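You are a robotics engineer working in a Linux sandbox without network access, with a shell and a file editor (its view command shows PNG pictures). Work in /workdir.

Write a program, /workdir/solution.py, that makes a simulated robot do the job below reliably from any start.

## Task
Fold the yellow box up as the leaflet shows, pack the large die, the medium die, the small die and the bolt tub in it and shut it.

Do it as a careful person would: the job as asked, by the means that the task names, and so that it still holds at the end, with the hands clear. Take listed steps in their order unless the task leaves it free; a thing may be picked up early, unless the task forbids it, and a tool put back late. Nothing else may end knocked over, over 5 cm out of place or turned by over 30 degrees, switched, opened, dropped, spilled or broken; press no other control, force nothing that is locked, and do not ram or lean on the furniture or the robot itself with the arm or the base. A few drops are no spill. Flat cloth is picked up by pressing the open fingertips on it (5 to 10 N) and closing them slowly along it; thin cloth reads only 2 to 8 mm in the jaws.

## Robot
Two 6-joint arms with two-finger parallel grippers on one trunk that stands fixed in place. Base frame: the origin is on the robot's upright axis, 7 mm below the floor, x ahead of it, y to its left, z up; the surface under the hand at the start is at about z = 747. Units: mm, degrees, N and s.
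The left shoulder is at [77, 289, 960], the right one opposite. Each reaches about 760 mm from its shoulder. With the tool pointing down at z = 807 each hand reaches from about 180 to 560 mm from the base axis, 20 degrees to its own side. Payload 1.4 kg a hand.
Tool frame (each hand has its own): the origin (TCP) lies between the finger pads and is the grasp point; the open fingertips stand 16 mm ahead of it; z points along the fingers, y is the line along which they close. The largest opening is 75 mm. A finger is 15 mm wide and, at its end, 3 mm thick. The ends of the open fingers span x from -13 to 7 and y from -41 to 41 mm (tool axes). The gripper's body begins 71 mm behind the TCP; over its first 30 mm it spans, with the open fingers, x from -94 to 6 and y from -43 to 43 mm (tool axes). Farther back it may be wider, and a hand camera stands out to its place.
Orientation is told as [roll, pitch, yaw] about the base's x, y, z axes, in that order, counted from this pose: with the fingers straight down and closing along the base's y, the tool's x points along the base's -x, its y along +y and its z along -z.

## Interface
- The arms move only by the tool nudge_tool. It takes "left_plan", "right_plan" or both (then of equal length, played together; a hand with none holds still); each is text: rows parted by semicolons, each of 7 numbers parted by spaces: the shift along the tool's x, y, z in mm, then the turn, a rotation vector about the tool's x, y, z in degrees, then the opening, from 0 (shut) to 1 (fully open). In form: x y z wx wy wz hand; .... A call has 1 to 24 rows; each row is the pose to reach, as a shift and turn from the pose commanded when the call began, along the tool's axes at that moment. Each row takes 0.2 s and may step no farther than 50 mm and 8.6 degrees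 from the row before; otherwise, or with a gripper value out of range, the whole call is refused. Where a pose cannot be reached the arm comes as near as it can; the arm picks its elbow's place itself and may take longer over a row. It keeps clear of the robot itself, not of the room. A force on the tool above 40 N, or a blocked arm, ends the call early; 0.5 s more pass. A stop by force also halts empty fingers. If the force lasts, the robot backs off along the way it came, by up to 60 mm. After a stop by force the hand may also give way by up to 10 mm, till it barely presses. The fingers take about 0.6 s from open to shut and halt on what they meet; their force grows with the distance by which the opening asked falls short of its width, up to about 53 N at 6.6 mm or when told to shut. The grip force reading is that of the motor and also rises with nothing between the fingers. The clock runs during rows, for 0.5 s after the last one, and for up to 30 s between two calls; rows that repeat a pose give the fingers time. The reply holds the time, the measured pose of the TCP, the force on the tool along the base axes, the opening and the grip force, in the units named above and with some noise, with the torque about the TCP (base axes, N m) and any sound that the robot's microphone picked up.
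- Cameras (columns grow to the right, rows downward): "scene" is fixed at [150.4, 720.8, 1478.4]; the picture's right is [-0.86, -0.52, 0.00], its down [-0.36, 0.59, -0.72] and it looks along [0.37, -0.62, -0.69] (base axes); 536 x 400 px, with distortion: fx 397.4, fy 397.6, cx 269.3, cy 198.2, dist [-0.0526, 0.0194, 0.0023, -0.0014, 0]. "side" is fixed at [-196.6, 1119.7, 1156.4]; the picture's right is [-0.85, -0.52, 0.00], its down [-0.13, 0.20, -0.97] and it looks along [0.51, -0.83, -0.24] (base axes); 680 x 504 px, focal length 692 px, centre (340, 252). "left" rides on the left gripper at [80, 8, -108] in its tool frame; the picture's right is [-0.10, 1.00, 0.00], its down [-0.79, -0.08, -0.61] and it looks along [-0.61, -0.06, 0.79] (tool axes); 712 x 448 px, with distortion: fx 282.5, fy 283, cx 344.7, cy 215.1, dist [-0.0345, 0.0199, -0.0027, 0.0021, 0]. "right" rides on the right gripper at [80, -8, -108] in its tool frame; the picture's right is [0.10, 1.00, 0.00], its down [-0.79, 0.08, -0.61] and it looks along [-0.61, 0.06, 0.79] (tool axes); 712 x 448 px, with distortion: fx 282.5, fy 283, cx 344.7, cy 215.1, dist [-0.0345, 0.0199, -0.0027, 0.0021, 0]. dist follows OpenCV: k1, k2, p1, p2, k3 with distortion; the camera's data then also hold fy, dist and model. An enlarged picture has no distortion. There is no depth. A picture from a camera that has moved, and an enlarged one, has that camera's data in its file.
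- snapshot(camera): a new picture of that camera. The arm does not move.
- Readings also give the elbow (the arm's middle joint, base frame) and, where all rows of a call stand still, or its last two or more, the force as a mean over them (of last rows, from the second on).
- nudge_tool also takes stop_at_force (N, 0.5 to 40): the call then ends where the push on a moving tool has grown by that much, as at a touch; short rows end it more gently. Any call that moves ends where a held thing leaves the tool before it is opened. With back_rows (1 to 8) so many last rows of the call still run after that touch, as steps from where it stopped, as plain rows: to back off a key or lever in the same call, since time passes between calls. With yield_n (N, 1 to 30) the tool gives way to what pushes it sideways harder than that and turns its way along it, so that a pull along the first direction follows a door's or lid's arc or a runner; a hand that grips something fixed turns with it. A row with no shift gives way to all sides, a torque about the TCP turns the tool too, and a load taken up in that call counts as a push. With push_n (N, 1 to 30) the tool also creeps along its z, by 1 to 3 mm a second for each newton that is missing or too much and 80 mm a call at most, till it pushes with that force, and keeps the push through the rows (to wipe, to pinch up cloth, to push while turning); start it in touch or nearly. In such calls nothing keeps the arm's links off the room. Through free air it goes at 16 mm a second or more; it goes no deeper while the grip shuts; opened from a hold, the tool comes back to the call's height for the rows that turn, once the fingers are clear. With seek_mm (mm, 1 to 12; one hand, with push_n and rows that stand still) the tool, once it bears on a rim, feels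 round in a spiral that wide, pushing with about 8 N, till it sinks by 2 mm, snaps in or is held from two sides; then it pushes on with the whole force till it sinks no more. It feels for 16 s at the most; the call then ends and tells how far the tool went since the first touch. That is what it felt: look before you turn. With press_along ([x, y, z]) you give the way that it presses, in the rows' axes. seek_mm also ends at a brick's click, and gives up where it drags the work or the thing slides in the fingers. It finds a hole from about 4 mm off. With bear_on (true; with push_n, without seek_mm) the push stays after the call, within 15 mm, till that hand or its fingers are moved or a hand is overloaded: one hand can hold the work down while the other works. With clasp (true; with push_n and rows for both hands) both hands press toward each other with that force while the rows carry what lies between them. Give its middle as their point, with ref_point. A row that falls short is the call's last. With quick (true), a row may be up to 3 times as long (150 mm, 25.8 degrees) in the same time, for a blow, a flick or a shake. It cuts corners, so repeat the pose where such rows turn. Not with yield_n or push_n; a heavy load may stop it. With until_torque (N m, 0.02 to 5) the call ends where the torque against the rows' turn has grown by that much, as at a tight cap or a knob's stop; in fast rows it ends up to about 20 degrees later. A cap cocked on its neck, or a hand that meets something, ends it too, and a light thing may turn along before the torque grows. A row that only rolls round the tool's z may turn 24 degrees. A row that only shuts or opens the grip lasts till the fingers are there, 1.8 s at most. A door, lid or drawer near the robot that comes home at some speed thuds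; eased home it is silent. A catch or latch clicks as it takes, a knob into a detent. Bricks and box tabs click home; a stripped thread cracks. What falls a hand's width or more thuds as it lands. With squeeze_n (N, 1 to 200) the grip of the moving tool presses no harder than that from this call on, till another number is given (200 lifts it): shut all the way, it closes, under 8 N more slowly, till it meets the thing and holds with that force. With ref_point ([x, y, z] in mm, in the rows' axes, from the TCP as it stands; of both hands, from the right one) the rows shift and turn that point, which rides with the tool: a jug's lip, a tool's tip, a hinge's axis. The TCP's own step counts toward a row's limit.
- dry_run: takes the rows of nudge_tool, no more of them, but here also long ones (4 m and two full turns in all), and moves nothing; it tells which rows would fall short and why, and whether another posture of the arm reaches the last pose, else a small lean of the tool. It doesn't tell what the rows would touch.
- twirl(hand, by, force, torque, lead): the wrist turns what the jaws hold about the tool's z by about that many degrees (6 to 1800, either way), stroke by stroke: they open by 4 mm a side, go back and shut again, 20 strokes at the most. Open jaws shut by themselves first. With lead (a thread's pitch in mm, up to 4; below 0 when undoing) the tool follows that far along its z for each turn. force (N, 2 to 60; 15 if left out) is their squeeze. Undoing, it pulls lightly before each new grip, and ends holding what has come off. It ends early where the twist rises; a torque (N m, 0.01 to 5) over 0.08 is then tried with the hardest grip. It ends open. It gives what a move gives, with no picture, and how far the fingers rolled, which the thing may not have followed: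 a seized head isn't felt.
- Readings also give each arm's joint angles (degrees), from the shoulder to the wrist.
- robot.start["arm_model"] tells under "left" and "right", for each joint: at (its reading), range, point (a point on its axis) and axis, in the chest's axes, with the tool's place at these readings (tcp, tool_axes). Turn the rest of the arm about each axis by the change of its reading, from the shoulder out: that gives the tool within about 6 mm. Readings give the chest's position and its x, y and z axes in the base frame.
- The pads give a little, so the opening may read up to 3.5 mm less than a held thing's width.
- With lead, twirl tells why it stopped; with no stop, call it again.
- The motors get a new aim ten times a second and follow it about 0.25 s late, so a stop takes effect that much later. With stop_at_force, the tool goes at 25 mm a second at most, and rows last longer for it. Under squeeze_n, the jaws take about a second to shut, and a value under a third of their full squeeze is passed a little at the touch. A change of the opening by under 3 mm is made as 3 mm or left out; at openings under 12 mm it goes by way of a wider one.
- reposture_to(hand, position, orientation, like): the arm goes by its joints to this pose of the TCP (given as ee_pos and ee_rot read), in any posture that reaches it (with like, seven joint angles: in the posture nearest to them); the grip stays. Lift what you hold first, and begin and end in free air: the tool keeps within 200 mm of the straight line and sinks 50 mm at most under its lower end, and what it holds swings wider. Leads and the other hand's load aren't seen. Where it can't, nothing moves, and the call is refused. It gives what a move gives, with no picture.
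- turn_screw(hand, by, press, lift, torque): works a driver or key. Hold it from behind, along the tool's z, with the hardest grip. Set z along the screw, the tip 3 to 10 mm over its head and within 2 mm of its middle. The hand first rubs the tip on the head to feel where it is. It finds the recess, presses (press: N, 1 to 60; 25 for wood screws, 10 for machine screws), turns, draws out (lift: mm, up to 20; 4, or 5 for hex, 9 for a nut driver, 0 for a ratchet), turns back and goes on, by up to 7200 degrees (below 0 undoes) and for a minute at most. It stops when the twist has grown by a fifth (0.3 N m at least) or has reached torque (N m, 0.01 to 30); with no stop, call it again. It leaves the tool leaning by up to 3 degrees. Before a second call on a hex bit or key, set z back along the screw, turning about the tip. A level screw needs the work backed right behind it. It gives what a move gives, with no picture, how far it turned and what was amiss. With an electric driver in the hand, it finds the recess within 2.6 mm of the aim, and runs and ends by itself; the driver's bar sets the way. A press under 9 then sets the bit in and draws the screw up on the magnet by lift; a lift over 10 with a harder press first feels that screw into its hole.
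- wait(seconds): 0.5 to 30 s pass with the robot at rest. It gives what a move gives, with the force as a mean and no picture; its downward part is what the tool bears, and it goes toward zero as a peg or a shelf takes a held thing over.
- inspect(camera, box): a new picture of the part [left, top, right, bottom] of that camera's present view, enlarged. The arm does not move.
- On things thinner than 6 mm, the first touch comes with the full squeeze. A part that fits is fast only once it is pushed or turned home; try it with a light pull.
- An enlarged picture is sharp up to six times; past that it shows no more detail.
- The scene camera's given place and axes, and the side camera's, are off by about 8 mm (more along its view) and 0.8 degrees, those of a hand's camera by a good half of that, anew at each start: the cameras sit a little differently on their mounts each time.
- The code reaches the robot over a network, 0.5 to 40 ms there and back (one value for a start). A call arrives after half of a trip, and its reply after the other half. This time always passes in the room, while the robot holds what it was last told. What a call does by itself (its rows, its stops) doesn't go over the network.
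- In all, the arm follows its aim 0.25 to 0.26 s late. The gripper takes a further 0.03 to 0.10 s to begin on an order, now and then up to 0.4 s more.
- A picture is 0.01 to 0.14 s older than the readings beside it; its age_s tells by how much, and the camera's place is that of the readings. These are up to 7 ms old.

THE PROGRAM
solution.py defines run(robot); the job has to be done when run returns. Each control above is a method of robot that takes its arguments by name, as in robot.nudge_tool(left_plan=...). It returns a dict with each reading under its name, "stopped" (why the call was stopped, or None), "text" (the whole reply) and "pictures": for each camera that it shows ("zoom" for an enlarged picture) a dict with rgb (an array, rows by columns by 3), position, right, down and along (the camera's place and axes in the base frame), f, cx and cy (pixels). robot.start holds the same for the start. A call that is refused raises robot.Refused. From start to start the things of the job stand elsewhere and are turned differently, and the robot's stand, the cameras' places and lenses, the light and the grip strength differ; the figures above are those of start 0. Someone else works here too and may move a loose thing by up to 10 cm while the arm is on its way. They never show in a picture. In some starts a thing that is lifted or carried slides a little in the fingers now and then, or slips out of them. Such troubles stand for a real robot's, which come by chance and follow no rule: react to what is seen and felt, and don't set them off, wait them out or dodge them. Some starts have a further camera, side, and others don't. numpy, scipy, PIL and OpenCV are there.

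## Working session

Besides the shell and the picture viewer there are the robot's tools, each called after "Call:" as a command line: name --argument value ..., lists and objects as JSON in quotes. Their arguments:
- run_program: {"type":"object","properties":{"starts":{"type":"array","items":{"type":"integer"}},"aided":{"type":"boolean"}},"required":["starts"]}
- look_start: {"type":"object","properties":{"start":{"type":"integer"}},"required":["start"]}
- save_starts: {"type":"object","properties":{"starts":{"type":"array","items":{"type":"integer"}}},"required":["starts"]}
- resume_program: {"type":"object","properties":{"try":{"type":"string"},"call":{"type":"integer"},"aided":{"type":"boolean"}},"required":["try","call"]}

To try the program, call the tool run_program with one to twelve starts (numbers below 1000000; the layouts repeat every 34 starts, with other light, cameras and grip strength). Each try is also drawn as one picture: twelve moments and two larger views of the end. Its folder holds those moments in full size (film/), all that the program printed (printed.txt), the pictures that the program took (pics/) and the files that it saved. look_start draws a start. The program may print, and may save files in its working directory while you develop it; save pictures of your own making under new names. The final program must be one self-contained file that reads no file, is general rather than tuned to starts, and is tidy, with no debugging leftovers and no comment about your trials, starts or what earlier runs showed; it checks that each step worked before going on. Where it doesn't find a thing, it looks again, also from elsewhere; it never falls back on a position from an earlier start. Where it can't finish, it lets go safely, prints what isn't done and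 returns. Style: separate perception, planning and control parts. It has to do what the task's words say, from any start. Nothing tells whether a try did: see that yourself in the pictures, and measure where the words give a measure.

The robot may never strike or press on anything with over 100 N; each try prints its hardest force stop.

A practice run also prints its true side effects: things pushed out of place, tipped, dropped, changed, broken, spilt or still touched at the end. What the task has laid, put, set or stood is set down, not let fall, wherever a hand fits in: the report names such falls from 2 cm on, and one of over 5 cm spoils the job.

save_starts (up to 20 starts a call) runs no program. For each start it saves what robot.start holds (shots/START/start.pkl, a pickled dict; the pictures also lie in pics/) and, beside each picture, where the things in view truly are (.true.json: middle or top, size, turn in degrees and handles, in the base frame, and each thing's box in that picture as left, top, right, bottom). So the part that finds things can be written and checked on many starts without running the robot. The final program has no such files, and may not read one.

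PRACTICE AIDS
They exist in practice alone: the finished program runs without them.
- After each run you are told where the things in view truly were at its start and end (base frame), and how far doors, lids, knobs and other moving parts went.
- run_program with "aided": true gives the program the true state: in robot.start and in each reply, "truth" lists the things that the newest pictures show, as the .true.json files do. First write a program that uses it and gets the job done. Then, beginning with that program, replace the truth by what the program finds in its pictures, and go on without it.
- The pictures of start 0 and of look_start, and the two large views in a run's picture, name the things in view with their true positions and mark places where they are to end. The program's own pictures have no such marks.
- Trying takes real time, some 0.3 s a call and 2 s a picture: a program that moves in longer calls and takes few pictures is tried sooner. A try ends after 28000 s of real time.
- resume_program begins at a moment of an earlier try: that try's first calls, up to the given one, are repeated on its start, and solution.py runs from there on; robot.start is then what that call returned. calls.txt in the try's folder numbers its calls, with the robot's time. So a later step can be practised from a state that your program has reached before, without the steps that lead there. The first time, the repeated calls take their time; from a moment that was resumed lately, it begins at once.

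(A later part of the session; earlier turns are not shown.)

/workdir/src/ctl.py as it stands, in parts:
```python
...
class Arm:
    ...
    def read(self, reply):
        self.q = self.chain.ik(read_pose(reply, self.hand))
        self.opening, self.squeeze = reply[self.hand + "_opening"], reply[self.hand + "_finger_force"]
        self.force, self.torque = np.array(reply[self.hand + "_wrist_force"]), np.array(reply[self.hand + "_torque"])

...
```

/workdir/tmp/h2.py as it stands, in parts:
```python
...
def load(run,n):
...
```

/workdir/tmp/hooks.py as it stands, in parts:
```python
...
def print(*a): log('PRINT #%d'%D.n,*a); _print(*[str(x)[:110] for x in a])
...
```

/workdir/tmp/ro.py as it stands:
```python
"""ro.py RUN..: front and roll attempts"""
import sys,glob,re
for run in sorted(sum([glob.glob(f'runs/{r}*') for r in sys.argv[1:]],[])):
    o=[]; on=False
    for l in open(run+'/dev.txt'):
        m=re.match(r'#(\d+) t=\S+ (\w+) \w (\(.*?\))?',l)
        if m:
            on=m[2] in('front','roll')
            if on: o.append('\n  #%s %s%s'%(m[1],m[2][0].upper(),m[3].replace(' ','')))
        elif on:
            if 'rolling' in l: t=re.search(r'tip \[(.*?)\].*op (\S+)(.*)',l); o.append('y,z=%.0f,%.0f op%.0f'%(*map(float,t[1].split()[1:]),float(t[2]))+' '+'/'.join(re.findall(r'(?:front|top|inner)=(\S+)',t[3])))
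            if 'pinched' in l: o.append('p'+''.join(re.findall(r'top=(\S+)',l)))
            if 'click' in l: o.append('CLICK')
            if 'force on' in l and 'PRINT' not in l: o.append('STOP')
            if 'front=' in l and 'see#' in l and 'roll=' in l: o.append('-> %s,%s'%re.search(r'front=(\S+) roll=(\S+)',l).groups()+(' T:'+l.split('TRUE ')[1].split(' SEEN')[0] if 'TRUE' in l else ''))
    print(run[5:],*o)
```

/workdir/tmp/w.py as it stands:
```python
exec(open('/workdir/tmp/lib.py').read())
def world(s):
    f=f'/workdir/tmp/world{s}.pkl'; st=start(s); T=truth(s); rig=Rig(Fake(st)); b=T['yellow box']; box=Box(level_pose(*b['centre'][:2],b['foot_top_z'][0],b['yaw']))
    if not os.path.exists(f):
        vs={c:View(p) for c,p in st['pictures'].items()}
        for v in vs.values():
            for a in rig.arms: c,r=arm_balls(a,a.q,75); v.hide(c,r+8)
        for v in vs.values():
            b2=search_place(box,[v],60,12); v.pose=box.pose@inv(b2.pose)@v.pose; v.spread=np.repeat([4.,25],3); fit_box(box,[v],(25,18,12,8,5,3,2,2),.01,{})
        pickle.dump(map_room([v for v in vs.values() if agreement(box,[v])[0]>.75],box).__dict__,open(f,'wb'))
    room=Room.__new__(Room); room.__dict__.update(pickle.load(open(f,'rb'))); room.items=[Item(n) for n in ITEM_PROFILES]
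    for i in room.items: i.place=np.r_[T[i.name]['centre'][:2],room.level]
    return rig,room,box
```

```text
truly, at the start (base frame, mm): yellow box middle [357.0, 158.0, 735.0], turned -16.0 degrees; large die middle [363.0, -123.0, 750.0], turned -95.0 degrees; yellow box inside top [357.0, 160.0, 736.0], turned -16.0 degrees; medium die middle [338.0, -231.0, 748.0], turned 106.0 degrees; small die middle [283.0, -161.0, 747.0], turned 70.0 degrees; bolt tub middle [446.0, -291.0, 749.0], turned 66.0 degrees; yellow box left front ear middle [224.0, 94.0, 735.0], turned to -0.0 degrees (shut 90.0, open 0.0); yellow box wall top middle [323.0, 40.0, 735.0], turned to 0.0 degrees (shut 90.0, open 0.0); yellow box front wall middle [331.0, 66.0, 735.0], turned to -0.0 degrees (shut 90.0, open 0.0); yellow box inner wall middle [316.0, 14.0, 735.0], turned to 0.0 degrees (shut 90.0, open 0.0); yellow box left side middle [250.0, 188.0, 735.0], turned to -0.0 degrees (shut 90.0, open 0.0); yellow box right front ear middle [437.0, 34.0, 735.0], turned to -0.0 degrees (shut 90.0, open 0.0); yellow box right side middle [463.0, 128.0, 735.0], turned to 0.0 degrees (shut 90.0, open 0.0); die box leaflet middle [604.0, -32.0, 866.0], turned -101.0 degrees; yellow box left back ear middle [276.0, 280.0, 735.0], turned to 0.0 degrees (shut 90.0, open 0.0); yellow box back wall middle [383.0, 250.0, 735.0], turned to -0.0 degrees (shut 90.0, open 0.0)
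truly, at the end (base frame, mm): yellow box middle [324.0, 24.0, 735.0], turned 0.0 degrees; large die middle [285.0, 50.0, 753.0], turned -146.0 degrees; yellow box inside top [324.0, 26.0, 736.0], turned 0.0 degrees; medium die middle [360.0, 46.0, 751.0], turned -174.0 degrees; small die middle [362.0, 1.0, 750.0], turned 110.0 degrees; bolt tub middle [287.0, -3.0, 752.0], turned 66.0 degrees; caddy middle [427.0, 598.0, 746.0], turned -95.0 degrees; yellow box left back ear middle [265.0, 93.0, 759.0], turned to 89.4 degrees (shut 90.0, open 0.0); yellow box back wall middle [324.0, 97.0, 759.0], turned to 87.5 degrees (shut 90.0, open 0.0); yellow box right back ear middle [384.0, 92.0, 759.0], turned to 89.4 degrees (shut 90.0, open 0.0); yellow box wall top middle [324.0, -45.0, 783.0], turned to 84.2 degrees (shut 90.0, open 0.0); yellow box left front ear middle [266.0, -44.0, 759.0], turned to 89.6 degrees (shut 90.0, open 0.0); yellow box front wall middle [324.0, -48.0, 759.0], turned to 89.4 degrees (shut 90.0, open 0.0); yellow box inner wall middle [324.0, -41.0, 760.0], turned to 94.9 degrees (shut 90.0, open 0.0); yellow box lid flap middle [324.0, -36.0, 758.0], turned to 85.0 degrees (shut 90.0, open 0.0); yellow box lid middle [324.0, 31.0, 780.0], turned to 94.7 degrees (shut 90.0, open 0.0)
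truly, parts that move: yellow box left front ear turns from 90 (shut) to 0 (open) degrees: -0 at the start, -14.5 to 163.6 on the way, 89.6 at the end; yellow box wall top turns from 90 (shut) to 0 (open) degrees: 0 at the start, -0.3 to 97.7 on the way, 84.2 at the end; yellow box front wall turns from 90 (shut) to 0 (open) degrees: -0 at the start, -2.3 to 90.5 on the way, 89.4 at the end; yellow box inner wall turns from 90 (shut) to 0 (open) degrees: 0 at the start, 0 to 108.6 on the way, 94.9 at the end; yellow box left side turns from 90 (shut) to 0 (open) degrees: -0 at the start, -0 to 141.8 on the way, 89 at the end; yellow box right front ear turns from 90 (shut) to 0 (open) degrees: -0 at the start, -20 to 151.6 on the way, 89.6 at the end; yellow box right side turns from 90 (shut) to 0 (open) degrees: 0 at the start, 0 to 144.5 on the way, 89.7 at the end; yellow box left back ear turns from 90 (shut) to 0 (open) degrees: 0 at the start, -14.5 to 165 on the way, 89.4 at the end
Trying again: left hand out of reach, approached as far as the arm can row 10 (row 10: the arm would meet the robot's body; 
Trying again: left hand out of reach, approached as far as the arm can row 9 (row 9: the arm would meet the robot's body; sh
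The box is folded, packed and shut.

start 74: the program ran to its end; ended at 1624 s after 780 calls; force stops 0; side effects: none; picture: runs/135_start74/film.png
truly, at the start (base frame, mm): yellow box middle [364.0, 117.0, 736.0], turned 26.0 degrees; large die middle [669.0, 3.0, 751.0], turned 122.0 degrees; yellow box inside top [363.0, 118.0, 737.0], turned 26.0 degrees; medium die middle [488.0, -173.0, 749.0], turned 60.0 degrees; small die middle [444.0, -103.0, 748.0], turned 62.0 degrees; bolt tub middle [593.0, -31.0, 750.0], turned 22.0 degrees; yellow box back wall middle [321.0, 203.0, 736.0], turned to -0.0 degrees (shut 90.0, open 0.0); yellow box left back ear middle [223.0, 154.0, 736.0], turned to 0.0 degrees (shut 90.0, open 0.0); yellow box lid middle [281.0, 284.0, 736.0], turned to 0.0 degrees (shut 90.0, open 0.0); yellow box left side middle [264.0, 68.0, 736.0], turned to 0.0 degrees (shut 90.0, open 0.0); yellow box left front ear middle [308.0, -19.0, 736.0], turned to -0.0 degrees (shut 90.0, open 0.0); yellow box left lid wing middle [190.0, 242.0, 736.0], turned to 0.0 degrees (shut 90.0, open 0.0); yellow box right back ear middle [421.0, 251.0, 736.0], turned to 0.0 degrees (shut 90.0, open 0.0); yellow box right side middle [463.0, 166.0, 736.0], turned to 0.0 degrees (shut 90.0, open 0.0); yellow box inner wall middle [430.0, -18.0, 736.0], turned to 0.0 degrees (shut 90.0, open 0.0); yellow box right lid wing middle [370.0, 331.0, 736.0], turned to 0.0 degrees (shut 90.0, open 0.0)
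truly, at the end (base frame, mm): yellow box middle [372.0, -1.0, 736.0], turned 20.0 degrees; large die middle [394.0, 37.0, 754.0], turned 172.0 degrees; yellow box inside top [372.0, 1.0, 737.0], turned 20.0 degrees; medium die middle [323.0, 13.0, 752.0], turned 5.0 degrees; small die middle [410.0, -9.0, 751.0], turned -111.0 degrees; bolt tub middle [344.0, -36.0, 753.0], turned 112.0 degrees; caddy middle [57.0, 533.0, 747.0], turned -51.0 degrees; die box leaflet middle [548.0, 330.0, 867.0], turned -62.0 degrees; yellow box left front ear middle [342.0, -85.0, 760.0], turned to 89.6 degrees (shut 90.0, open 0.0); yellow box back wall middle [348.0, 67.0, 760.0], turned to 87.6 degrees (shut 90.0, open 0.0); yellow box right back ear middle [405.0, 83.0, 760.0], turned to 90.5 degrees (shut 90.0, open 0.0); yellow box wall top middle [395.0, -65.0, 784.0], turned to 91.7 degrees (shut 90.0, open 0.0); yellow box left back ear middle [293.0, 43.0, 760.0], turned to 90.8 degrees (shut 90.0, open 0.0); yellow box front wall middle [397.0, -69.0, 760.0], turned to 89.4 degrees (shut 90.0, open 0.0); caddy leaflet middle [227.0, 787.0, 867.0], turned -51.0 degrees; yellow box inner wall middle [394.0, -62.0, 760.0], turned to 87.4 degrees (shut 90.0, open 0.0)
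truly, parts that move: yellow box back wall turns from 90 (shut) to 0 (open) degrees: -0 at the start, -1.4 to 90.6 on the way, 87.6 at the end; yellow box left back ear turns from 90 (shut) to 0 (open) degrees: 0 at the start, -27.1 to 165.3 on the way, 90.8 at the end; yellow box lid turns from 90 (shut) to 0 (open) degrees: 0 at the start, -0.1 to 94.6 on the way, 94.6 at the end; yellow box left side turns from 90 (shut) to 0 (open) degrees: 0 at the start, 0 to 147 on the way, 90.1 at the end; yellow box left front ear turns from 90 (shut) to 0 (open) degrees: -0 at the start, -27.1 to 162.9 on the way, 89.6 at the end; yellow box left lid wing turns from 90 (shut) to 0 (open) degrees: 0 at the start, 0 to 162.3 on the way, 93.8 at the end; yellow box right back ear turns from 90 (shut) to 0 (open) degrees: 0 at the start, -29.8 to 164.9 on the way, 90.5 at the end; yellow box right side turns from 90 (shut) to 0 (open) degrees: 0 at the start, 0 to 149.3 on the way, 89.7 at the end
The box is folded, packed and shut.
```

```bash
cd /workdir; python tmp/ro.py 135 | cut -c1-150; for r in runs/135_*; do echo $r; grep -E "PRINT|END|Error" $r/dev.txt | cut -c1-150; done
```

```text
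135_start74 
  #337 F(15,-1,20) -> 1,45 
  #354 F(-15,-1,20) -> 37,44 
  #390 R(-20,-1,0) y,z=-72,32 op43 83/78/43 -> 45,66 
  #405 R(-20,-1,0) y,z=-71,3 op46 88/97/54 p73 CLICK p87 p93
135_start79
135_start81 
  #331 F(0,1,0) -> -0,-3 
  #349 F(0,1,0) -> -0,-2 
  #362 F(0,1,0) -> -1,-1 
  #375 F(0,1,0) -> -2,-0 
  #388 F(0,1,0) -> -0,-2 
  #402 F(0,1,0) -> -1,-3 
  #418 F(0,1,0) -> -1,-2
135_start82 
  #428 F(-15,-1,20) -> -0,0 
  #447 F(-15,-1,20) -> 43,6 
  #484 R(0,1,10) y,z=-88,42 op38 106/6 -> 53,8 T:fs=66 
  #504 R(0,1,10) y,z=-83,40 op39 111 -> 59,8 T:top=3 inner=1 
  #523 R(0,1,10) y,z=-83,39 op40 112 -> 63,6 
  #542 R(0,1,10) y,z=-81,40 op39 112/8 -> 63,7 
  #563 R(0,1,10) y,z=-82,39 op37 112 -> 64,6 
  #581 R(0,1,10) y,z=-82,39 op37 112 -> 64,7 
  #599 R(0,1,10) y,z=-82,39 op38 113/7/2 -> 65,7
135_start83 
  #400 F(0,1,10) -> 43,5 
  #434 R(-20,1,10) y,z=-73,44 op40 98/56/11 -> 52,33 
  #452 R(-20,1,10) y,z=-76,44 op39 94/63/11 -> 54,35 
  #468 R(0,-1,10) y,z=-73,6 op38 89/97/60 p80 p78 CLICK p93 p94
135_start84 
  #371 F(-15,-1,20) -> 0,-0 
  #387 F(-15,-1,20) -> 0,1 
  #403 F(-15,-1,20) -> 44,5 
  #440 R(-20,-1,0) y,z=-116,-1 op37 87/6 -> 50,5 
  #456 R(-20,-1,0) y,z=-112,-1 op37 89/5/3 -> 51,6 
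  #471 R(-20,-1,0) y,z=-113,-1 op38 88/2 -> 53,5 
  #486 R(-20,-1,0) STOP y,z=-112,2 op38 90 -> 53,7 
  #500 R(-20,-1,0) STOP y,z=-116,2 op38 86/4/2 -> 78,9 T:back=3 
  #517 R(-20,-1,0) y,z=-104,8 op38 46/7 -> 55,5 T:nfe=79 
  #535 R(-20,-1,0) STOP y,z=-114,2 op37 87 -> 77,9 T:back=3 nfe=86
135_start85 
  #411 F(0,1,0) -> 10,6 
  #428 F(0,1,0) -> 42,12 
  #443 R(0,1,10) y,z=-73,50 op37 95/60/11 -> 50,33 
  #481 R(0,-1,0) y,z=-73,48 op38 92/53/32 -> 55,40 
  #497 R(0,-1,0) y,z=-65,15 op40 91/40/98 p67 p71 p76 CLICK p87 p90
135_start86 
  #466 F(0,-1,0) -> -1,6 
  #486 F(0,-1,0) -> 29,34 
  #502 R(0,-1,0) y,z=-72,3 op38 90/98/58 p74 CLICK p86 p91
135_start87 
  #380 F(-15,-1,0) -> 28,33 
  #398 R(0,-1,10) y,z=-72,6 op38 90/98/59 p85 p73 CLICK p89 p94
135_start88 
  #392 F(0,-1,0) -> 29,27 
  #408 R(0,-1,0) y,z=-73,8 op39 90/98/59 p72 p75 CLICK p84 p87
runs/135_start74
PRINT #778 The box is folded, packed and shut.
END #780 t=1624 wall 1539
runs/135_start79
PRINT #366 Trying again: left hand out of reach, approached as far as the arm can row 19 (row 19: the arm would meet the other arm; short by 3.0 mm an
PRINT #398 Trying again: left hand out of reach, approached as far as the arm can row 19 (row 19: the arm would meet the other arm; short by 9.0 mm an
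PRINT #426 Trying again: left hand out of reach, approached as far as the arm can row 19 (row 19: the arm would meet the other arm; short by 8.0 mm an
PRINT #454 Trying again: left hand out of reach, approached as far as the arm can row 19 (row 19: the arm would meet the other arm; short by 7.0 mm an
PRINT #482 Trying again: left hand out of reach, approached as far as the arm can row 19 (row 19: the arm would meet the other arm; short by 6.0 mm an
PRINT #510 Trying again: left hand out of reach, approached as far as the arm can row 19 (row 19: the arm would meet the other arm; short by 6.0 mm an
PRINT #540 Trying again: left hand out of reach, approached as far as the arm can row 19 (row 19: the arm would meet the other arm; short by 7.0 mm an
PRINT #562 Not done: the near_back_ear does not fold
END #567 t=1288 wall 1218
runs/135_start81
PRINT #432 Not done: the front does not fold
END #438 t=978 wall 977
runs/135_start82
PRINT #205 Trying again: stopped in row 3 (left hand): the force on the tool passed its limit at 40 N (the readings are from after the stop); the comm
PRINT #619 Not done: the roll does not fold
END #625 t=1376 wall 1289
runs/135_start83
PRINT #148 Trying again: stopped in row 6 (left hand): the arm was blocked; the commanded pose is now the measured one
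PRINT #1306 Not done: the box is not packed
END #1311 t=2971 wall 2774
runs/135_start84
PRINT #134 Trying again: stopped in row 3 (left hand): the arm was blocked (hand on something outside); the commanded pose is now the measured one
PRINT #550 Not done: the roll does not fold
END #558 t=1280 wall 1210
runs/135_start85
PRINT #343 Trying again: something is in the left hand's way
PRINT #350 Trying again: right hand out of reach, approached as far as the arm can row 1 (row 1: the arm would meet the other arm; short by 28.0 mm an
PRINT #610 Trying again: stopped in row 3 (left hand): the force on the tool passed its limit at 48 N (the readings are from after the stop); the comm
PRINT #637 Trying again: stopped in row 19 (left hand): the force on the tool passed its limit at 41 N (the readings are from after the stop); the com
PRINT #775 Trying again: the small die is not in the hand
PRINT #963 The box is folded, packed and shut.
END #965 t=2177 wall 2078
runs/135_start86
PRINT #968 The box is folded, packed and shut.
END #970 t=2086 wall 2058
runs/135_start87
PRINT #854 Not done: the lid does not stay shut
END #860 t=1763 wall 1856
runs/135_start88
PRINT #143 Trying again: left hand out of reach, approached as far as the arm can row 10 (row 10: the arm would meet the robot's body; short by 4.0 mm
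PRINT #187 Trying again: left hand out of reach, approached as far as the arm can row 9 (row 9: the arm would meet the robot's body; short by 8.0 mm a
PRINT #762 The box is folded, packed and shut.
END #764 t=1685 wall 1770
```

```bash
cd /workdir
cat tmp/lg.py; python tmp/lg.py 135_start81 | cut -c1-200 | head -30; python tmp/lg.py 135_start79 | cut -c1-160 | head -36; grep -n "near_back_ear" runs/135_start79/dev.txt | cut -c1-100
```

```text
"""lg.py RUN [fromcall]: compact log"""
import sys,glob,re
for d in sorted(glob.glob(f'/workdir/runs/{sys.argv[1]}*')):
    out=[]; last=None; n0=int(sys.argv[2]) if len(sys.argv)>2 and sys.argv[2]!='v' else 0; on=not n0
    for l in open(d+'/dev.txt').read().splitlines():
        m=re.match(r'#(\d+) t=(\S+) (\w+) (\w)(.*)',l)
        if m and int(m[1])>=n0: on=True
        if not on or (not any('#' in o[:3] for o in out) and l.startswith(('   find','survey')) and not n0 and 'v' not in sys.argv) or 'left the tool' in l or l.startswith('mount') or 'frame off' in l: continue
        if m:
            if m[3] in('carry','drag'): out.append(f'\n#{m[1]} {m[3]} {m[4]}{m[5]}'); last=None
            elif m[3]!=last: out.append(f'\n#{m[1]} {m[3]} {m[4]}:'); last=m[3]
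            continue
        m=re.match(r'\s+see#(\d+) \(.*?\) (.*?) ?agree (\S+)/(\d+)(.*)',l)
        if m:
            s=','.join(x.split('=')[1] for x in m[2].split()); e=m[5]
            if float(m[3])<.7: e=f' ag{m[3]}'+e
            t=re.search(r' TRUE (.*?) SEEN (.*?)( POSE.*| tilt.*|$)',e)
            if t:
                p=[(a,b.split('=')[1]) for a,b in zip(t[1].split(),t[2].split())]; p=[f'{a}(seen {b})' for a,b in p if abs(float(a.split('=')[1])-float(b))>6]
                e=e.replace(t[0],''.join(' '+x for x in p)+t[3])
            if s or e: out.append(' '+s+(f' [#{m[1]}{e}]' if e else ''))
        else: out.append('\n'+l[:170]); last=None
    print('==',d.split('/')[-1],''.join(out))
== 135_start81 
#55 near_side l: 14 27 39 71 78 80 82
#130 far_side l: 16 28 66 77 80 82
  examined#206 ns=85 nfe=-6 nbe=-6 fs=82 ffe=-9 fbe=-9
#206 far_back_ear l: 81 83
  examined#230 ns=85 nfe=-6 nbe=-6 fs=80 ffe=-9 fbe=83
#230 far_back_ear l: 89
#245 near_back_ear l: 91
#260 far_front_ear l: 77 [#273 moved 10/3]
   find#277 1 ['l0', 's1', 'm1', 'b1']
   find#279 2 ['m1', 's2', 'l4', 'b1']
   find#281 3 ['s2', 'l4', 'm8', 'b4']
#281 carry l to (385,200,-20)
#290 near_front_ear l: -1 [#305 nfe=86(seen -1)]  [#312 nfe=86(seen -1)] 84
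  examined#331 ns=69 nfe=87 nbe=90 fs=79 ffe=79 fbe=91
#331 front r: -0,-3 -0,-2 -1,-1 -2,-0 -0,-2 -1,-3 -1,-2
PRINT #432 Not done: the front does not fold
END #438 t=978 wall 977
== 135_start79 
#80 near_side l: 20 33 69 80 [#124 nfe=-10(seen -3) nbe=-10(seen 0)] 83 [#134 nfe=-16(seen -3) nbe=-16(seen 0)]
#134 far_side l: 18 31 65 [#170 nbe=-16(seen 0)]
   find#172 1 ['m1', 'l1', 's2', 'b2']
   find#174 2 ['m2', 'l1', 's2', 'b2']
   find#176 3 ['m2', 's2', 'l1', 'b4']
   find#178 4 ['s3', 'm2', 'l1', 'b4']
#178 carry l to (310,80,40)  [#189 moved 4/0 nfe=-16(seen -3) nbe=-16(seen -1)]
#189 far_side l: 77 80 [#209 nbe=-16(seen -1) fbe=-8(seen -1)] 83 [#219 nbe=-16(seen -1) fbe=-11(seen -1)]  [#225 nfe=-16(seen -3) nbe=-16(seen 1) fbe=-11(seen 
  examined#225 ns=83 nfe=-17 fs=84 ffe=-12 fbe=-11 WAS nfe=-3 fbe=-0
#225 far_back_ear l: 64 [#242 nbe=-16(seen -0)]  [#249 nbe=-16(seen -0)] 90
   find#265 1 ['m1', 's2', 'l1', 'b2']
   find#267 2 ['l0', 'm1', 's2', 'b2']
   find#269 3 ['m2', 's2', 'l1', 'b4']
   find#271 4 ['s3', 'm2', 'l1', 'b4']
#271 carry l to (310,60,30)
#280 far_front_ear r:  [#286 nbe=-16(seen -0)] 81
   find#298 1 ['m1', 's2', 'l1', 'b2']
   find#300 2 ['l0', 'm1', 's2', 'b2']
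   find#302 3 ['s2', 'm1', 'l1', 'b4']
   find#304 4 ['s3', 'm2', 'l1', 'b4']
#304 carry l to (340,100,40)  [#315 moved 4/0]
#315 near_front_ear r:  [#322 nbe=-16(seen -1)]
   settle#328 r [6.5, 5.8, 5.1, 2.0, 2.7] 86
   find#339 1 ['m1', 'l1', 's2', 'b2']
   find#341 2 ['m1', 'l1', 's2', 'b2']
   find#343 3 ['s2', 'm1', 'l1', 'b4']
   find#345 4 ['s2', 'm1', 'l1', 'b4']
#345 carry l to (370,100,60)  [#357 moved 5/0 nbe=-16(seen -3)]
#357 near_back_ear l:  [#365 ag0.69]
PRINT #366 Trying again: left hand out of reach, approached as far as the arm can row 19 (row 19: the arm would meet the other arm; short by 3.0 mm and 0.0 degr
  examined#380 ns=82 nfe=84 nbe=-15 fs=80 ffe=82 fbe=87
   find#382 1 ['m1', 'l1', 's2', 'b2']
   find#384 2 ['m1', 'l1', 's2', 'b2']
   find#386 3 ['m2', 's2', 'l1', 'b4']
   find#388 4 ['s3', 'm2', 'l1', 'b4']
69:#357 t=781/824 near_back_ear l (1, 0, 102) pin [   0. -152.] tilt 10
78:#388 t=856/884 near_back_ear l (1, 0, 102) pin [   0. -152.] tilt 10
88:#420 t=928/938 near_back_ear l (1, 0, 102) pin [   0. -152.] tilt 10
97:#448 t=997/994 near_back_ear l (1, 0, 102) pin [   0. -152.] tilt 10
106:#476 t=1066/1052 near_back_ear l (1, 0, 102) pin [   0. -152.] tilt 10
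115:#504 t=1136/1107 near_back_ear l (1, 0, 102) pin [   0. -152.] tilt 10
124:#532 t=1204/1160 near_back_ear l (1, 0, 102) pin [   0. -152.] tilt 10
133:PRINT #562 Not done: the near_back_ear does not fold
```

```bash
cd /workdir && grep -n -m1 " pack " runs/135_start83/dev.txt; awk '/ pack /{f=1} f' runs/135_start83/dev.txt | grep -v find | cut -c1-140 | head -24; awk '/ shut /{f=1} f' runs/135_start87/dev.txt | cut -c1-200 | head -20
```

```text
152:#707 t=1678 pack -
#707 t=1678 pack -
   move#714 m L (518,10)>(444,-78) tilt -20 cost 2
   settle#721 l [6.7, 5.7, 4.7, 5.4, 5.3]
   spot#722 medium die shift [ 3.5 -1.   0. ] like 0.80 err 4
   spot#735 medium die shift [-3.   1.5] like 0.92 err 5
#735 t=1737 pack -
   move#740 m R (436,-70)>(444,-78) tilt 0 cost 0
   spot#743 medium die shift [-1.7 -0.4 -1.8] like 0.89 err 5
   spot#756 medium die shift [-2.5 -1. ] like 0.89 err 5
#756 t=1781 pack -
   move#762 m R (446,-79)>(444,-78) tilt 0 cost 0
   spot#765 medium die shift [-2.2 -0.4 -1.8] like 0.89 err 4
   spot#778 medium die shift [-3.5  0. ] like 0.89 err 5
#778 t=1826 pack -
   move#787 m R (444,-80)>(444,-78) tilt 0 cost 0
   spot#790 medium die shift [-3.2  2.1 -1.8] like 0.89 err 5
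   spot#799 medium die shift [-3.5  0.5] like 0.90 err 4
#799 t=1876 pack -
   move#808 m R (442,-76)>(444,-78) tilt 0 cost 0
   spot#811 medium die shift [-2.2  1.1 -1.8] like 0.90 err 5
   spot#824 medium die shift [-4.  1.] like 0.89 err 5
#824 t=1931 pack -
   move#830 m R (442,-76)>(444,-78) tilt 0 cost 0
   spot#833 medium die shift [-3.2 -0.4 -1.8] like 0.89 err 6
#801 t=1650 shut -
  see#811 (372,-20,20) lid=66 agree 0.74/441
   tucked#815 tip [  1.2 -51.   67.6] dev [ 1.2 -5.8 -2.2] op 0.0 inner=88 back=85 lid=76 flap=102
   lowered#817 tip [ -2.5 -15.7  55.7] dev [ -2.5   4.4 -10.7] op 0.0 inner=88 back=87 lid=92 flap=88
   home#820 tip [ -3.9 -17.7  46.7] dev [-3.9  9.1  0.3] op 0.0 inner=88 lid=92 flap=88
  see#827 (372,-15,20) back=79 lid=103 agree 0.77/562 moved 5/0 TRUE back=88 lid=95 fbe=89 SEEN back=79 lid=103 fbe=81
#827 t=1696 shut -
   home#829 tip [ -3.2 -16.7  46.7] dev [-3.2 10.1  0.3] op 0.0 inner=88 back=91 lid=92 nw=95 fw=100
  see#836 (372,-14,20) back=78 lid=103 agree 0.80/583 TRUE back=88 lid=95 fbe=89 SEEN back=78 lid=103 fbe=81
#836 t=1713 shut -
   home#838 tip [ -3.3 -16.6  46.8] dev [-3.3 10.3  0.3] op 0.0 inner=88 back=91 lid=92 nw=95 fw=100
  see#845 (372,-15,20) back=81 lid=101 agree 0.74/549 TRUE back=88 lid=95 fbe=90 SEEN back=81 lid=101 fbe=81
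#845 t=1730 shut -
   home#847 tip [ -2.5 -17.   46.7] dev [-2.5  9.9  0.3] op 0.0 inner=88 back=91 lid=92 nw=95 fw=100
  see#854 (372,-15,20) back=78 lid=103 agree 0.78/573 TRUE back=88 lid=95 fbe=90 SEEN back=78 lid=103 fbe=81
PRINT #854 Not done: the lid does not stay shut
END #860 t=1763 wall 1856
```

```bash
cd /workdir && cat src/plan.py; sed -n 60,90p src/shape.py; python - <<'E'
import pickle
for r,ns in ((79,(366,398)),(85,(343,350,610,637)),(88,(143,187)),(82,(205,)),(83,(148,)),(84,(134,))):
    d=pickle.load(open(f'/workdir/runs/135_start{r}/dev.pkl','rb')); L=open(f'/workdir/runs/135_start{r}/dev.txt').read().splitlines()
    for n in ns:
        c=[c for c in d['calls'] if c[0]==n][0][2]; h=[l for l in L if l.startswith('#') and int(l[1:].split()[0])<n][-1]
        print(r,n,h[:70],'|',[v for k,v in c.items() if 'reach' in k],c.get('stopped') and c['stopped'][:60])
E
grep -n "\[[0-9]*\].*force" runs/135_start84/dev.txt | cut -c1-120
```

```text
def all_attitudes():
    """Tool orientations, upright or tilted up to 40 degrees any way, and their tilts."""
    tilts = [(0, 0)] + list(product((10, 20, 30, 40), range(0, 360, 30)))
    R = [rot([-sind(way), cosd(way), 0], tilt) @ rot("z", heading) @ TOOL_DOWN
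         for tilt, way in tilts for heading in range(0, 360, 15)]
    return np.array(R), np.repeat([tilt for tilt, _ in tilts], 24)


ATTITUDES, TILTS = all_attitudes()
JOINT_STEPS = np.array([4.0, 4.5, 4.5, 6.5, 6.5, 7.5])


def shortfall(value, least, scale):
    """A cost that is nil down to the least value wanted and grows steeply below it."""
    return (np.maximum(least - value, 0) / scale) ** 4


def strain(arm, q):
    """Cost of postures near a joint's limit or with the arm stretched out."""
    slack = arm.slack(q)
    return shortfall(slack, 13, 5) + 100 * (slack < 3) + (np.maximum(60 - q[..., 2], 0) / 15) ** 2


def crowding(room, arm, q, opening):
    """Cost of postures near the trunk or the things on the table."""
    balls = arm_balls(arm, q, opening)
    trunk = np.minimum(trunk_clearance(balls), trunk_clearance(arm_balls(arm, q, opening, as_read=True)))
    return shortfall(trunk, 24, 10) + shortfall(room.clearance(balls), 16, 7)


def raised(arm, T, level):
    """Motor angles with the fingertips raised to a level, and drawn in if the reach asks for it."""
    T = above(T, max(0, level - tip_of(T)[2]))
    inward = unit((arm.chain.points[0] - T[:3, 3]) * [1, 1, 0])
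    q = arm.angles(np.array([pose(p=inward * pull) @ T for pull in range(0, 160, 10)]))
    return np.clip(q[(arm.slack(q) > 4).argmax()], arm.chain.low + 2, arm.chain.high - 2)


def detours(room, arm, goal, end):
    """Lists of postures by which to go to a goal, the most direct first: over the top, swinging drawn in, or round the trunk."""
    for height in (0, 75, 110, 160, 240):
        first, last = (raised(arm, T, room.level + height) for T in (arm.aim, goal))
        yield [arm.q_aim, first, last, end]
        if height > 100:
            middle = arm.pose_at((first + last) / 2)
            rounds = [raised(arm, pose(p=(0, arm.side * aside, 0)) @ middle, room.level + height) for aside in (90, 170)]
            for via in [np.r_[last[0], first[1:]], np.r_[first[0], last[1:]], *rounds]:
                yield [arm.q_aim, first, via, last, end]


def route(room, box, arm, other, goal, opening, carried=0.0):
    """Motor angles, row by row, that take a hand through free air to a pose, and by how much (mm) they lack room."""
    end = arm.solve(goal)[0]
    best = (np.inf, None)
    for stops in detours(room, arm, goal, end):
        rows = np.vstack([np.linspace(a, b, int(np.ceil(np.max(np.abs(b - a) / JOINT_STEPS) - 0.02)) + 1)[1:]
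                          for a, b in zip(stops, stops[1:])] + [end])
        q = np.vstack([arm.q_aim, rows])
        centres, radii = balls = arm_balls(arm, q, opening)
        gaps = np.array([box.clearance(balls) - carried, room.clearance(balls) - carried, trunk_clearance(balls),
                         (centres[..., 2] - radii).min(1) - room.level,
                         arm_clearance(arm, q, opening, other, other.q_aim, other.opening)])
        wanted = np.minimum([18, 22, 25, 25, 55], gaps[:, [0, -1]].min(1) - 3)
        lack = (wanted - gaps.min(1)).max()
        if lack < best[0]:
            best = (lack, rows)
        if lack <= 0:
            break
    return best[1], best[0]


def in_hand_view(arm, poses, points):
    """For tool poses, how large each point looks to the hand camera: nil where the fingers or the frame hide it."""
    cameras = poses @ arm.mount
    local = (points - cameras[..., None, :3, 3]) @ cameras[..., :3, :3]
    depth = np.maximum(local[..., 2], 1)
    across, down = np.abs(local[..., 0]) / depth, local[..., 1] / depth
    return ((across < 1.15) & (down > -0.7) & (down < np.clip(across - 0.5, 0, 0.6))) * 200 / np.linalg.norm(local, axis=-1)


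def lookouts(room, box, arm, other, points, heights=(80, 130), count=150):
    """Free postures from which the hand camera has the best view of some points, the best first."""
    tips = np.array(list(product(range(240, 600, 40), arm.side * np.arange(-280, 480, 40), room.level + np.array(heights))))
    tips = tips[np.argsort(np.linalg.norm(tips - points.mean(0), axis=1))[:90 * len(heights)]]
    poses = poses_of(ATTITUDES[TILTS <= 30][::5, None], tips).reshape(-1, 4, 4)
    q = arm.angles(poses)
    easy = strain(arm, q) < 0.3
    q = q[easy][np.argsort(-in_hand_view(arm, poses[easy], points).sum(1))[:4 * count]]
    free = (trunk_clearance(arm_balls(arm, q, JAWS)) > 40) & (room.clearance(arm_balls(arm, q, JAWS)) > 35)
    free &= box.clearance(arm_balls(arm, q, JAWS)) > 22
    return q[free & (arm_clearance(arm, q, JAWS, other, other.q_aim, other.opening) > 70)][:count]


def spread_out(postures, count, start):
    """A few postures that differ most from each other, in an order that is quick to go through."""
    picked = [postures[0]]
    while len(picked) < count:
        gaps = np.linalg.norm((postures[:, None] - picked) * [2, 1.5, 1, 1, 1.5, 0.6], axis=-1)
        picked.append(postures[gaps.min(1).argmax()])
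    tour = [start]
    while picked:
        tour.append(picked.pop(int(np.argmin([np.abs((q - tour[-1]) / JOINT_STEPS).max() for q in picked]))))
    return tour[1:]


def resting_pose(room, box, arm, eyes):
    """A pose to the arm's own side in which it hides little of the work from the fixed cameras."""
    tips = np.array(list(product((230, 280, 330, 380), arm.side * np.arange(400, 660, 50), [room.level + 190])))
    attitudes = np.array([rot("z", arm.side * heading) @ TOOL_DOWN for heading in (0, 40, 80)])
    poses = poses_of(attitudes[:, None], tips).reshape(-1, 4, 4)
    q = arm.angles(poses)
    centres, radii = arm_balls(arm, q, JAWS)
    cost = strain(arm, q) + crowding(room, arm, q, JAWS) + np.abs(poses[:, 1, 3]) / 1500
    work = apply(box.pose, list(product((-130, 0, 130), (-300, -150, -70, 70, 150, 280), [20])))
    for eye, weight in zip(eyes, (2, 0.7)):
        aside = np.linalg.norm(np.cross(centres[..., None, :] - eye, unit(work - eye)), axis=-1)
        cost = cost + weight * (aside < radii[:, None]).any(1).mean(1)
    return poses[cost.argmin()]
        free[0, 0] = False
        self.field = ((distance_transform_edt(free) - 0.5) * self.CELL).astype(np.float32)

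    def cells_of(self, points):
        cells = np.rint((points - np.r_[self.CORNER, self.level][:points.shape[-1]]) / self.CELL).astype(int)
        return tuple(np.moveaxis(np.clip(cells, 0, np.array(self.field.shape[:points.shape[-1]]) - 1), -1, 0))

    def distance(self, points, without=None):
        """From points to the nearest thing on the table."""
        least = self.field[self.cells_of(points)]
        for item in self.items:
            if item is not without and item.place is not None:
                x, y, z = np.moveaxis(points - item.place, -1, 0)
                least = np.minimum(least, np.maximum(np.hypot(x, y) - item.radius, z - item.height))
        return least

    def support(self, points):
        """How far inside the table's edge these points lie."""
        return self.inset[self.cells_of(points[..., :2])]

    def clearance(self, balls, without=None):
        return (self.distance(balls[0], without) - balls[1]).min(-1)

    def places(self, inset):
        """Points of the table at least so far inside its edge."""
        cells = self.CELLS[(self.inset > inset) & (self.CELLS[..., 0] > TRUNK_FRONT + 20)]
        return np.c_[cells, np.full(len(cells), self.level)]
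79 366 #357 t=781/824 near_back_ear l (1, 0, 102) pin [   0. -152.] tilt 10 | ['row 19 (row 19: the arm would meet the other arm; short by 3.0 mm and 0.0 degrees)'] None
79 398 #388 t=856/884 near_back_ear l (1, 0, 102) pin [   0. -152.] tilt 10 | ['row 19 (row 19: the arm would meet the other arm; short by 9.0 mm and 1.0 degrees)'] None
85 343 #334 t=766/834 far_front_ear l (1, 0, 164.0) pin [ -55. -152.] tilt 30 | [] None
85 350 #334 t=766/834 far_front_ear l (1, 0, 164.0) pin [ -55. -152.] tilt 30 | ['row 1 (row 1: the arm would meet the other arm; short by 28.0 mm and 4.0 degrees)'] None
85 610 #601 t=1335/1344 far_wing l (200, 1, 0)  | [] stopped in row 3 (left hand): the force on the tool passed i
85 637 #629 t=1394/1395 far_wing l (200, 1, 0)  | [] stopped in row 19 (left hand): the force on the tool passed 
88 143 #138 t=267/278 near_side l (40, 1, 0)  | ["row 10 (row 10: the arm would meet the robot's body; short by 4.0 mm and 1.0 degrees)"] None
88 187 #182 t=372/361 near_side l (0, 1, 10)  | ["row 9 (row 9: the arm would meet the robot's body; short by 8.0 mm and 2.0 degrees)"] None
82 205 #197 t=424/414 far_side l (0, -1, 0)  | [] stopped in row 3 (left hand): the force on the tool passed i
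83 148 #140 t=276/283 far_side l (40, -1, -20)  | [] stopped in row 6 (left hand): the arm was blocked; the comma
84 134 #126 t=245/257 far_side l (40, 1, -20)  | [] stopped in row 3 (left hand): the arm was blocked (hand on s
102:   [495]  stopped in row 9 (right hand): the force on the tool passed its limit 
107:   [512]  stopped in row 10 (right hand): the force on the tool passed its limit
116:   [545]  stopped in row 10 (right hand): the force on the tool passed its limit
```

```bash
cd /workdir && sed -n 60,130p src/blank.py; sed -n 100,190p src/track.py; cat tmp/gr.py; cat tmp/c7.py
```

```text
def panel_at(points):
    """Index of the panel at points of the flat blank; -1 beside it."""
    cells = np.clip(np.rint((points + [150, 190]) * 2), 0, [599, 999]).astype(int)
    return PANEL_MAP[cells[..., 1], cells[..., 0]].astype(int) - 1


def rims(step=3.5):
    """Points along the panels' rims: their panel, the panel beyond them, their place and their outward normal."""
    outlines = list(enumerate(np.array(panel[3]) for panel in PANELS.values())) + [(0, np.array(slot)) for slot in SLOTS]
    found = []
    for k, (index, outline) in enumerate(outlines):
        for a, b in zip(outline, np.roll(outline, -1, 0)):
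            length = np.linalg.norm(b - a)
            normal = np.array([b[1] - a[1], a[0] - b[0]]) / length
            for p in a + np.outer(np.arange(2, length - 1.9, step) / length, b - a) if length > 7 else []:
                found.append((index, panel_at(p + normal) if k < len(PANELS) else -1, [*p, CARD / 2], [*normal, 0]))
    return [np.array(column) for column in zip(*found)]


RIM_PANEL, RIM_BEYOND, RIM_POINT, RIM_NORMAL = rims()


def lineage(name):
    return [name] + lineage(PANELS[name][0]) if name else []


def carried_by(*creases):
    """The panels that move when these creases fold."""
    return [name for name in PANELS if set(creases) & set(lineage(name))]


def panel_points(step=6.0):
    """Points that cover each panel of the flat blank."""
    points = {}
    for name, (_, _, _, outline) in PANELS.items():
        outline = np.array(outline, np.float32)
        xs, ys = (np.linspace(a, b, int((b - a) / step) + 2) for a, b in zip(outline.min(0), outline.max(0)))
        points[name] = np.array([(x, y, CARD / 2) for x in xs for y in ys
                                 if cv2.pointPolygonTest(outline, (float(x), float(y)), True) > -1])
    return points


PANEL_POINTS = panel_points()


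class Box:
    """Where the box lies, and the angle of each crease. Its x runs from the near to the far side, its y to the lid."""

    def __init__(self, T, folds=None):
        self.pose, self.folds = T, {**dict.fromkeys(PANELS, 0.0), **(folds or {})}
        self.folds["roll"] = self.folds["top"] + self.folds["inner"]
        self.panels = {name: T @ P for name, P in panel_poses(self.folds).items()}

    def folded(self, folds):
        return Box(self.pose, {**self.folds, **folds})

    def moved(self, T):
        return Box(T, self.folds)

    def points(self, without=()):
        return np.vstack([apply(T, PANEL_POINTS[name]) for name, T in self.panels.items() if name not in without])

    def clearance(self, balls, without=()):
        """From balls to the parts of the box that stand up."""
        points = self.points(without)
        points = np.vstack([points[points[:, 2] > self.pose[2, 3] + 8], np.zeros(3)])
        return (np.minimum(cKDTree(points).query(balls[0], distance_upper_bound=120)[0], 120) - balls[1]).min(-1)

def agreement(box, views, names=NAMES):
    """The share of the box's outline that the views show where it ought to be, and the number of such points."""
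    edges = [Edges(view, box, names, 3.0) for view in views]
    good = np.concatenate([(e.found & (np.abs(e.offset) < 0.7 + 0.6 * e.grain))[~e.backed] for e in edges])
    return good.sum() / max(len(good), 1), good.sum()


def is_seen(box, views):
    return agreement(box, views)[0] > BOX_SEEN


def search_place(box, views, span=130.0, turn=45.0):
    """The place near its last one at which most of the box falls on yellow."""
    body = apply(inv(box.pose), box.points())[::17]
    shifts = np.array(list(product(np.linspace(-span, span, 27), np.linspace(-span, span, 27), [0]))) + box.pose[:3, 3]
    masks = [cv2.GaussianBlur((yellowness(view.smooth) > 45).astype(np.float32), (0, 0), 2) for view in views]
    best = (-np.inf, box)
    for yaw in yaw_of(box.pose) + np.linspace(-turn, turn, 19):
        points = body @ rot("z", yaw).T + shifts[:, None]
        score = sum(np.where(view.sees(points), sample(mask, view.project(points)), 0.75).sum(1) for view, mask in zip(views, masks))
        if score.max() > best[0]:
            best = (score.max(), box.moved(level_pose(*shifts[score.argmax()], yaw)))
    return best[1]


def likeness(box, views, names):
    return sum(Edges(view, box, names, 1.6).score() for view in views)


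def search_fold(box, views, name, low, high, apart=()):
    """The box with one crease at the angle that the views bear out best. The front wall's top counts as one with the next."""
    names = NAMES if name == "lid" else [panel for panel in carried_by(name) if panel not in apart]
    angles = np.arange(low, high + 1, 2.5)
    if name == "top":
        name, tops = "roll", np.clip(np.outer((0.1, 0.5, 0.75, 0.97), angles), angles - 125, 95)
        shapes = [{"top": top, "inner": angle - top} for row in tops for top, angle in zip(row, angles)]
    else:
        shapes = [{name: angle} for angle in angles]
    return max(map(box.folded, shapes), key=lambda b: likeness(b, views, names) - 0.05 * abs(b.folds[name] - box.folds[name]))


def search_folds(box, views, loose):
    """The box fitted to the views after a search through the range of each loose crease."""
    for name, (low, high) in loose.items():
        later = [crease for crease in loose if name in lineage(crease)[1:]]
        box = search_fold(box, views, name, low, high, carried_by(*later))
    locked = LOCKED if box.folds["roll"] > 165 else []
    return fit_box(box, views, (4.5, 3, 2, 1.5), 3, {name: 15 if name in loose else 0.1 if name in locked else 4 for name in NAMES})[0]


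def is_missing(box, views, name):
    """Whether the views lack much of the rim that they ought to show of a panel."""
    shown = np.concatenate([Edges(view, box, ["inner" if name == "top" else name], 1.6).strength for view in views])
    return shown.sum() < max(0.6 * len(shown), 10)


def track_box(box, views, loose):
    """Follows the box from its expected state; loose gives the range of each crease that may be far from that.

    Where that fits badly, it is also tried sprung open and at other places."""
    steady = [name for name in NAMES if name not in carried_by(*loose)]
    shapes = [box] + [box.folded(shape) for shape in SPRUNG_SHAPES if set(list(shape)[:2]) <= set(loose)]
    fits = []
    for strayed, shape in [(0, box), *product((1, 2), shapes)]:
        tried = [copy(view) for view in views]
        fit = search_place(shape, views) if strayed > 1 else shape
        fit = fit_box(fit, tried, *(((14, 9, 6, 4, 2.5), 15) if strayed else ((4, 2.5), 3)), {}, steady)[0]
        if shape is not box:
            fit = fit_box(fit, tried, (14, 9, 6), 3, dict.fromkeys(carried_by(*loose), 8))[0]
        fit = search_folds(fit, tried, loose if shape is box else {})
        fits.append((likeness(fit, tried, NAMES) - SURPRISE * strayed / 2, fit, tried))
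        if max(agreement(*fit[1:])[0] for fit in fits) > (0.92 if not strayed else 0.55 if shape is shapes[-1] else 0.8):
            break
    _, fit, tried = max(fits, key=lambda fit: fit[0])
    views[:] = tried
    return fit


def review_folds(box, views, settled):
    """The box with any crease, but for the settled ones, put right that the views clearly show at quite another angle."""
    for ranges in (ranges for ranges in FOLD_RANGES if not ranges.keys() & settled):
        other = search_folds(box, [copy(view) for view in views], ranges)
        change = max(abs(other.folds[name] - box.folds[name]) for name in (name.replace("top", "roll") for name in ranges))
        if (change > (25 if "top" in ranges and box.folds["roll"] > 160 else 3) and not is_missing(other, views, list(ranges)[-1])
                and likeness(other, views, NAMES) > likeness(box, views, NAMES) + SURPRISE):
            box = other
    return box
"""gr.py RUN: jaw openings after each item grip"""
import sys,glob,pickle,re
for run in sorted(sum([glob.glob(f'runs/{r}*') for r in sys.argv[1:]],[])):
    d=pickle.load(open(run+'/dev.pkl','rb')); C={c[0]:c for c in d['calls']}; L=open(run+'/calls.txt').read().splitlines()
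    for m in re.finditer(r'spot#(\d+) (\w)',open(run+'/dev.txt').read()):
        n=int(m[1])+1; seq=[]
        while n in C and C[n][1]=='nudge_tool': seq.append(C[n][2]); n+=1
        for h in('left','right'):
            o=[(r[h+'_opening'],round(r[h+'_finger_force'])) for r in seq if r[h+'_finger_force']>15]
            if len(o)>1 and len(seq)>6: print(run[5:],m[1],m[2],h[0],[x[0] for x in o],o[0][1])
"""c7.py first step: offline plan of the whole job per layout"""
exec(open('/workdir/tmp/w.py').read())
END=dict(near_side=[20,62,82],far_side=[20,62,82],near_wing=[20,62,97],far_wing=[20,62,97],flap=[20,56])
for s in (range(int(sys.argv[1]),34,2) if len(sys.argv)==2 else map(int,sys.argv[2:])):
    rig,room,box=world(s); b=Bench(rig.robot); b.rig,b.room,b.box=rig,room,box; log=[]; t=time.time()
    def relocate(b,w,T): b.box=b.box.moved(T); log.append('>%s(%d,%d,%d)'%(w.arm.hand[0],*T[:2,3],round(yaw_of(T))))
    def transfer(b,i,w):
        i.place=w.place; log.append(('' if is_packed(b.box,i) else '~')+'%s%s%.0f'%(i.name[0],w.arm.hand[0].upper(),w.cost))
    def perform(b,task,way,pin):
        n=task.label; c=best_start(b.room,b.box,task.plans(b.box.folds),rig.arms)[2]; task.tries-=1
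        if c>7: log.append('%s=%.0f'%(n,c))
        b.box=b.box.folded({n:next(v for v in END[n] if v>b.box.folds[n])} if n in END else {n:springs_back_to(way.goal)} if 'ear' in n else dict(front=dict(front=44),roll=dict(front=90,top=90,inner=90,near_side=90,far_side=90),lid=dict(back=21),back=dict(back=45))[n])
    b.examine=b.glance=b.find=lambda *a:None
    try:
        S=folding_stages(b)
        for k,st in enumerate(S):
            if not persist(b,partial(fold_next,b,st,sum(S[k+1:],[])),24): log.append('LOOP')
        persist(b,partial(pack_next,b),26)
    except GiveUp as e: log.append('FAIL '+st[0].label+' '+str(e))
    print(s,*[x for k,x in enumerate(log) if x not in log[k-1:k] or k==0],flush=True)
```

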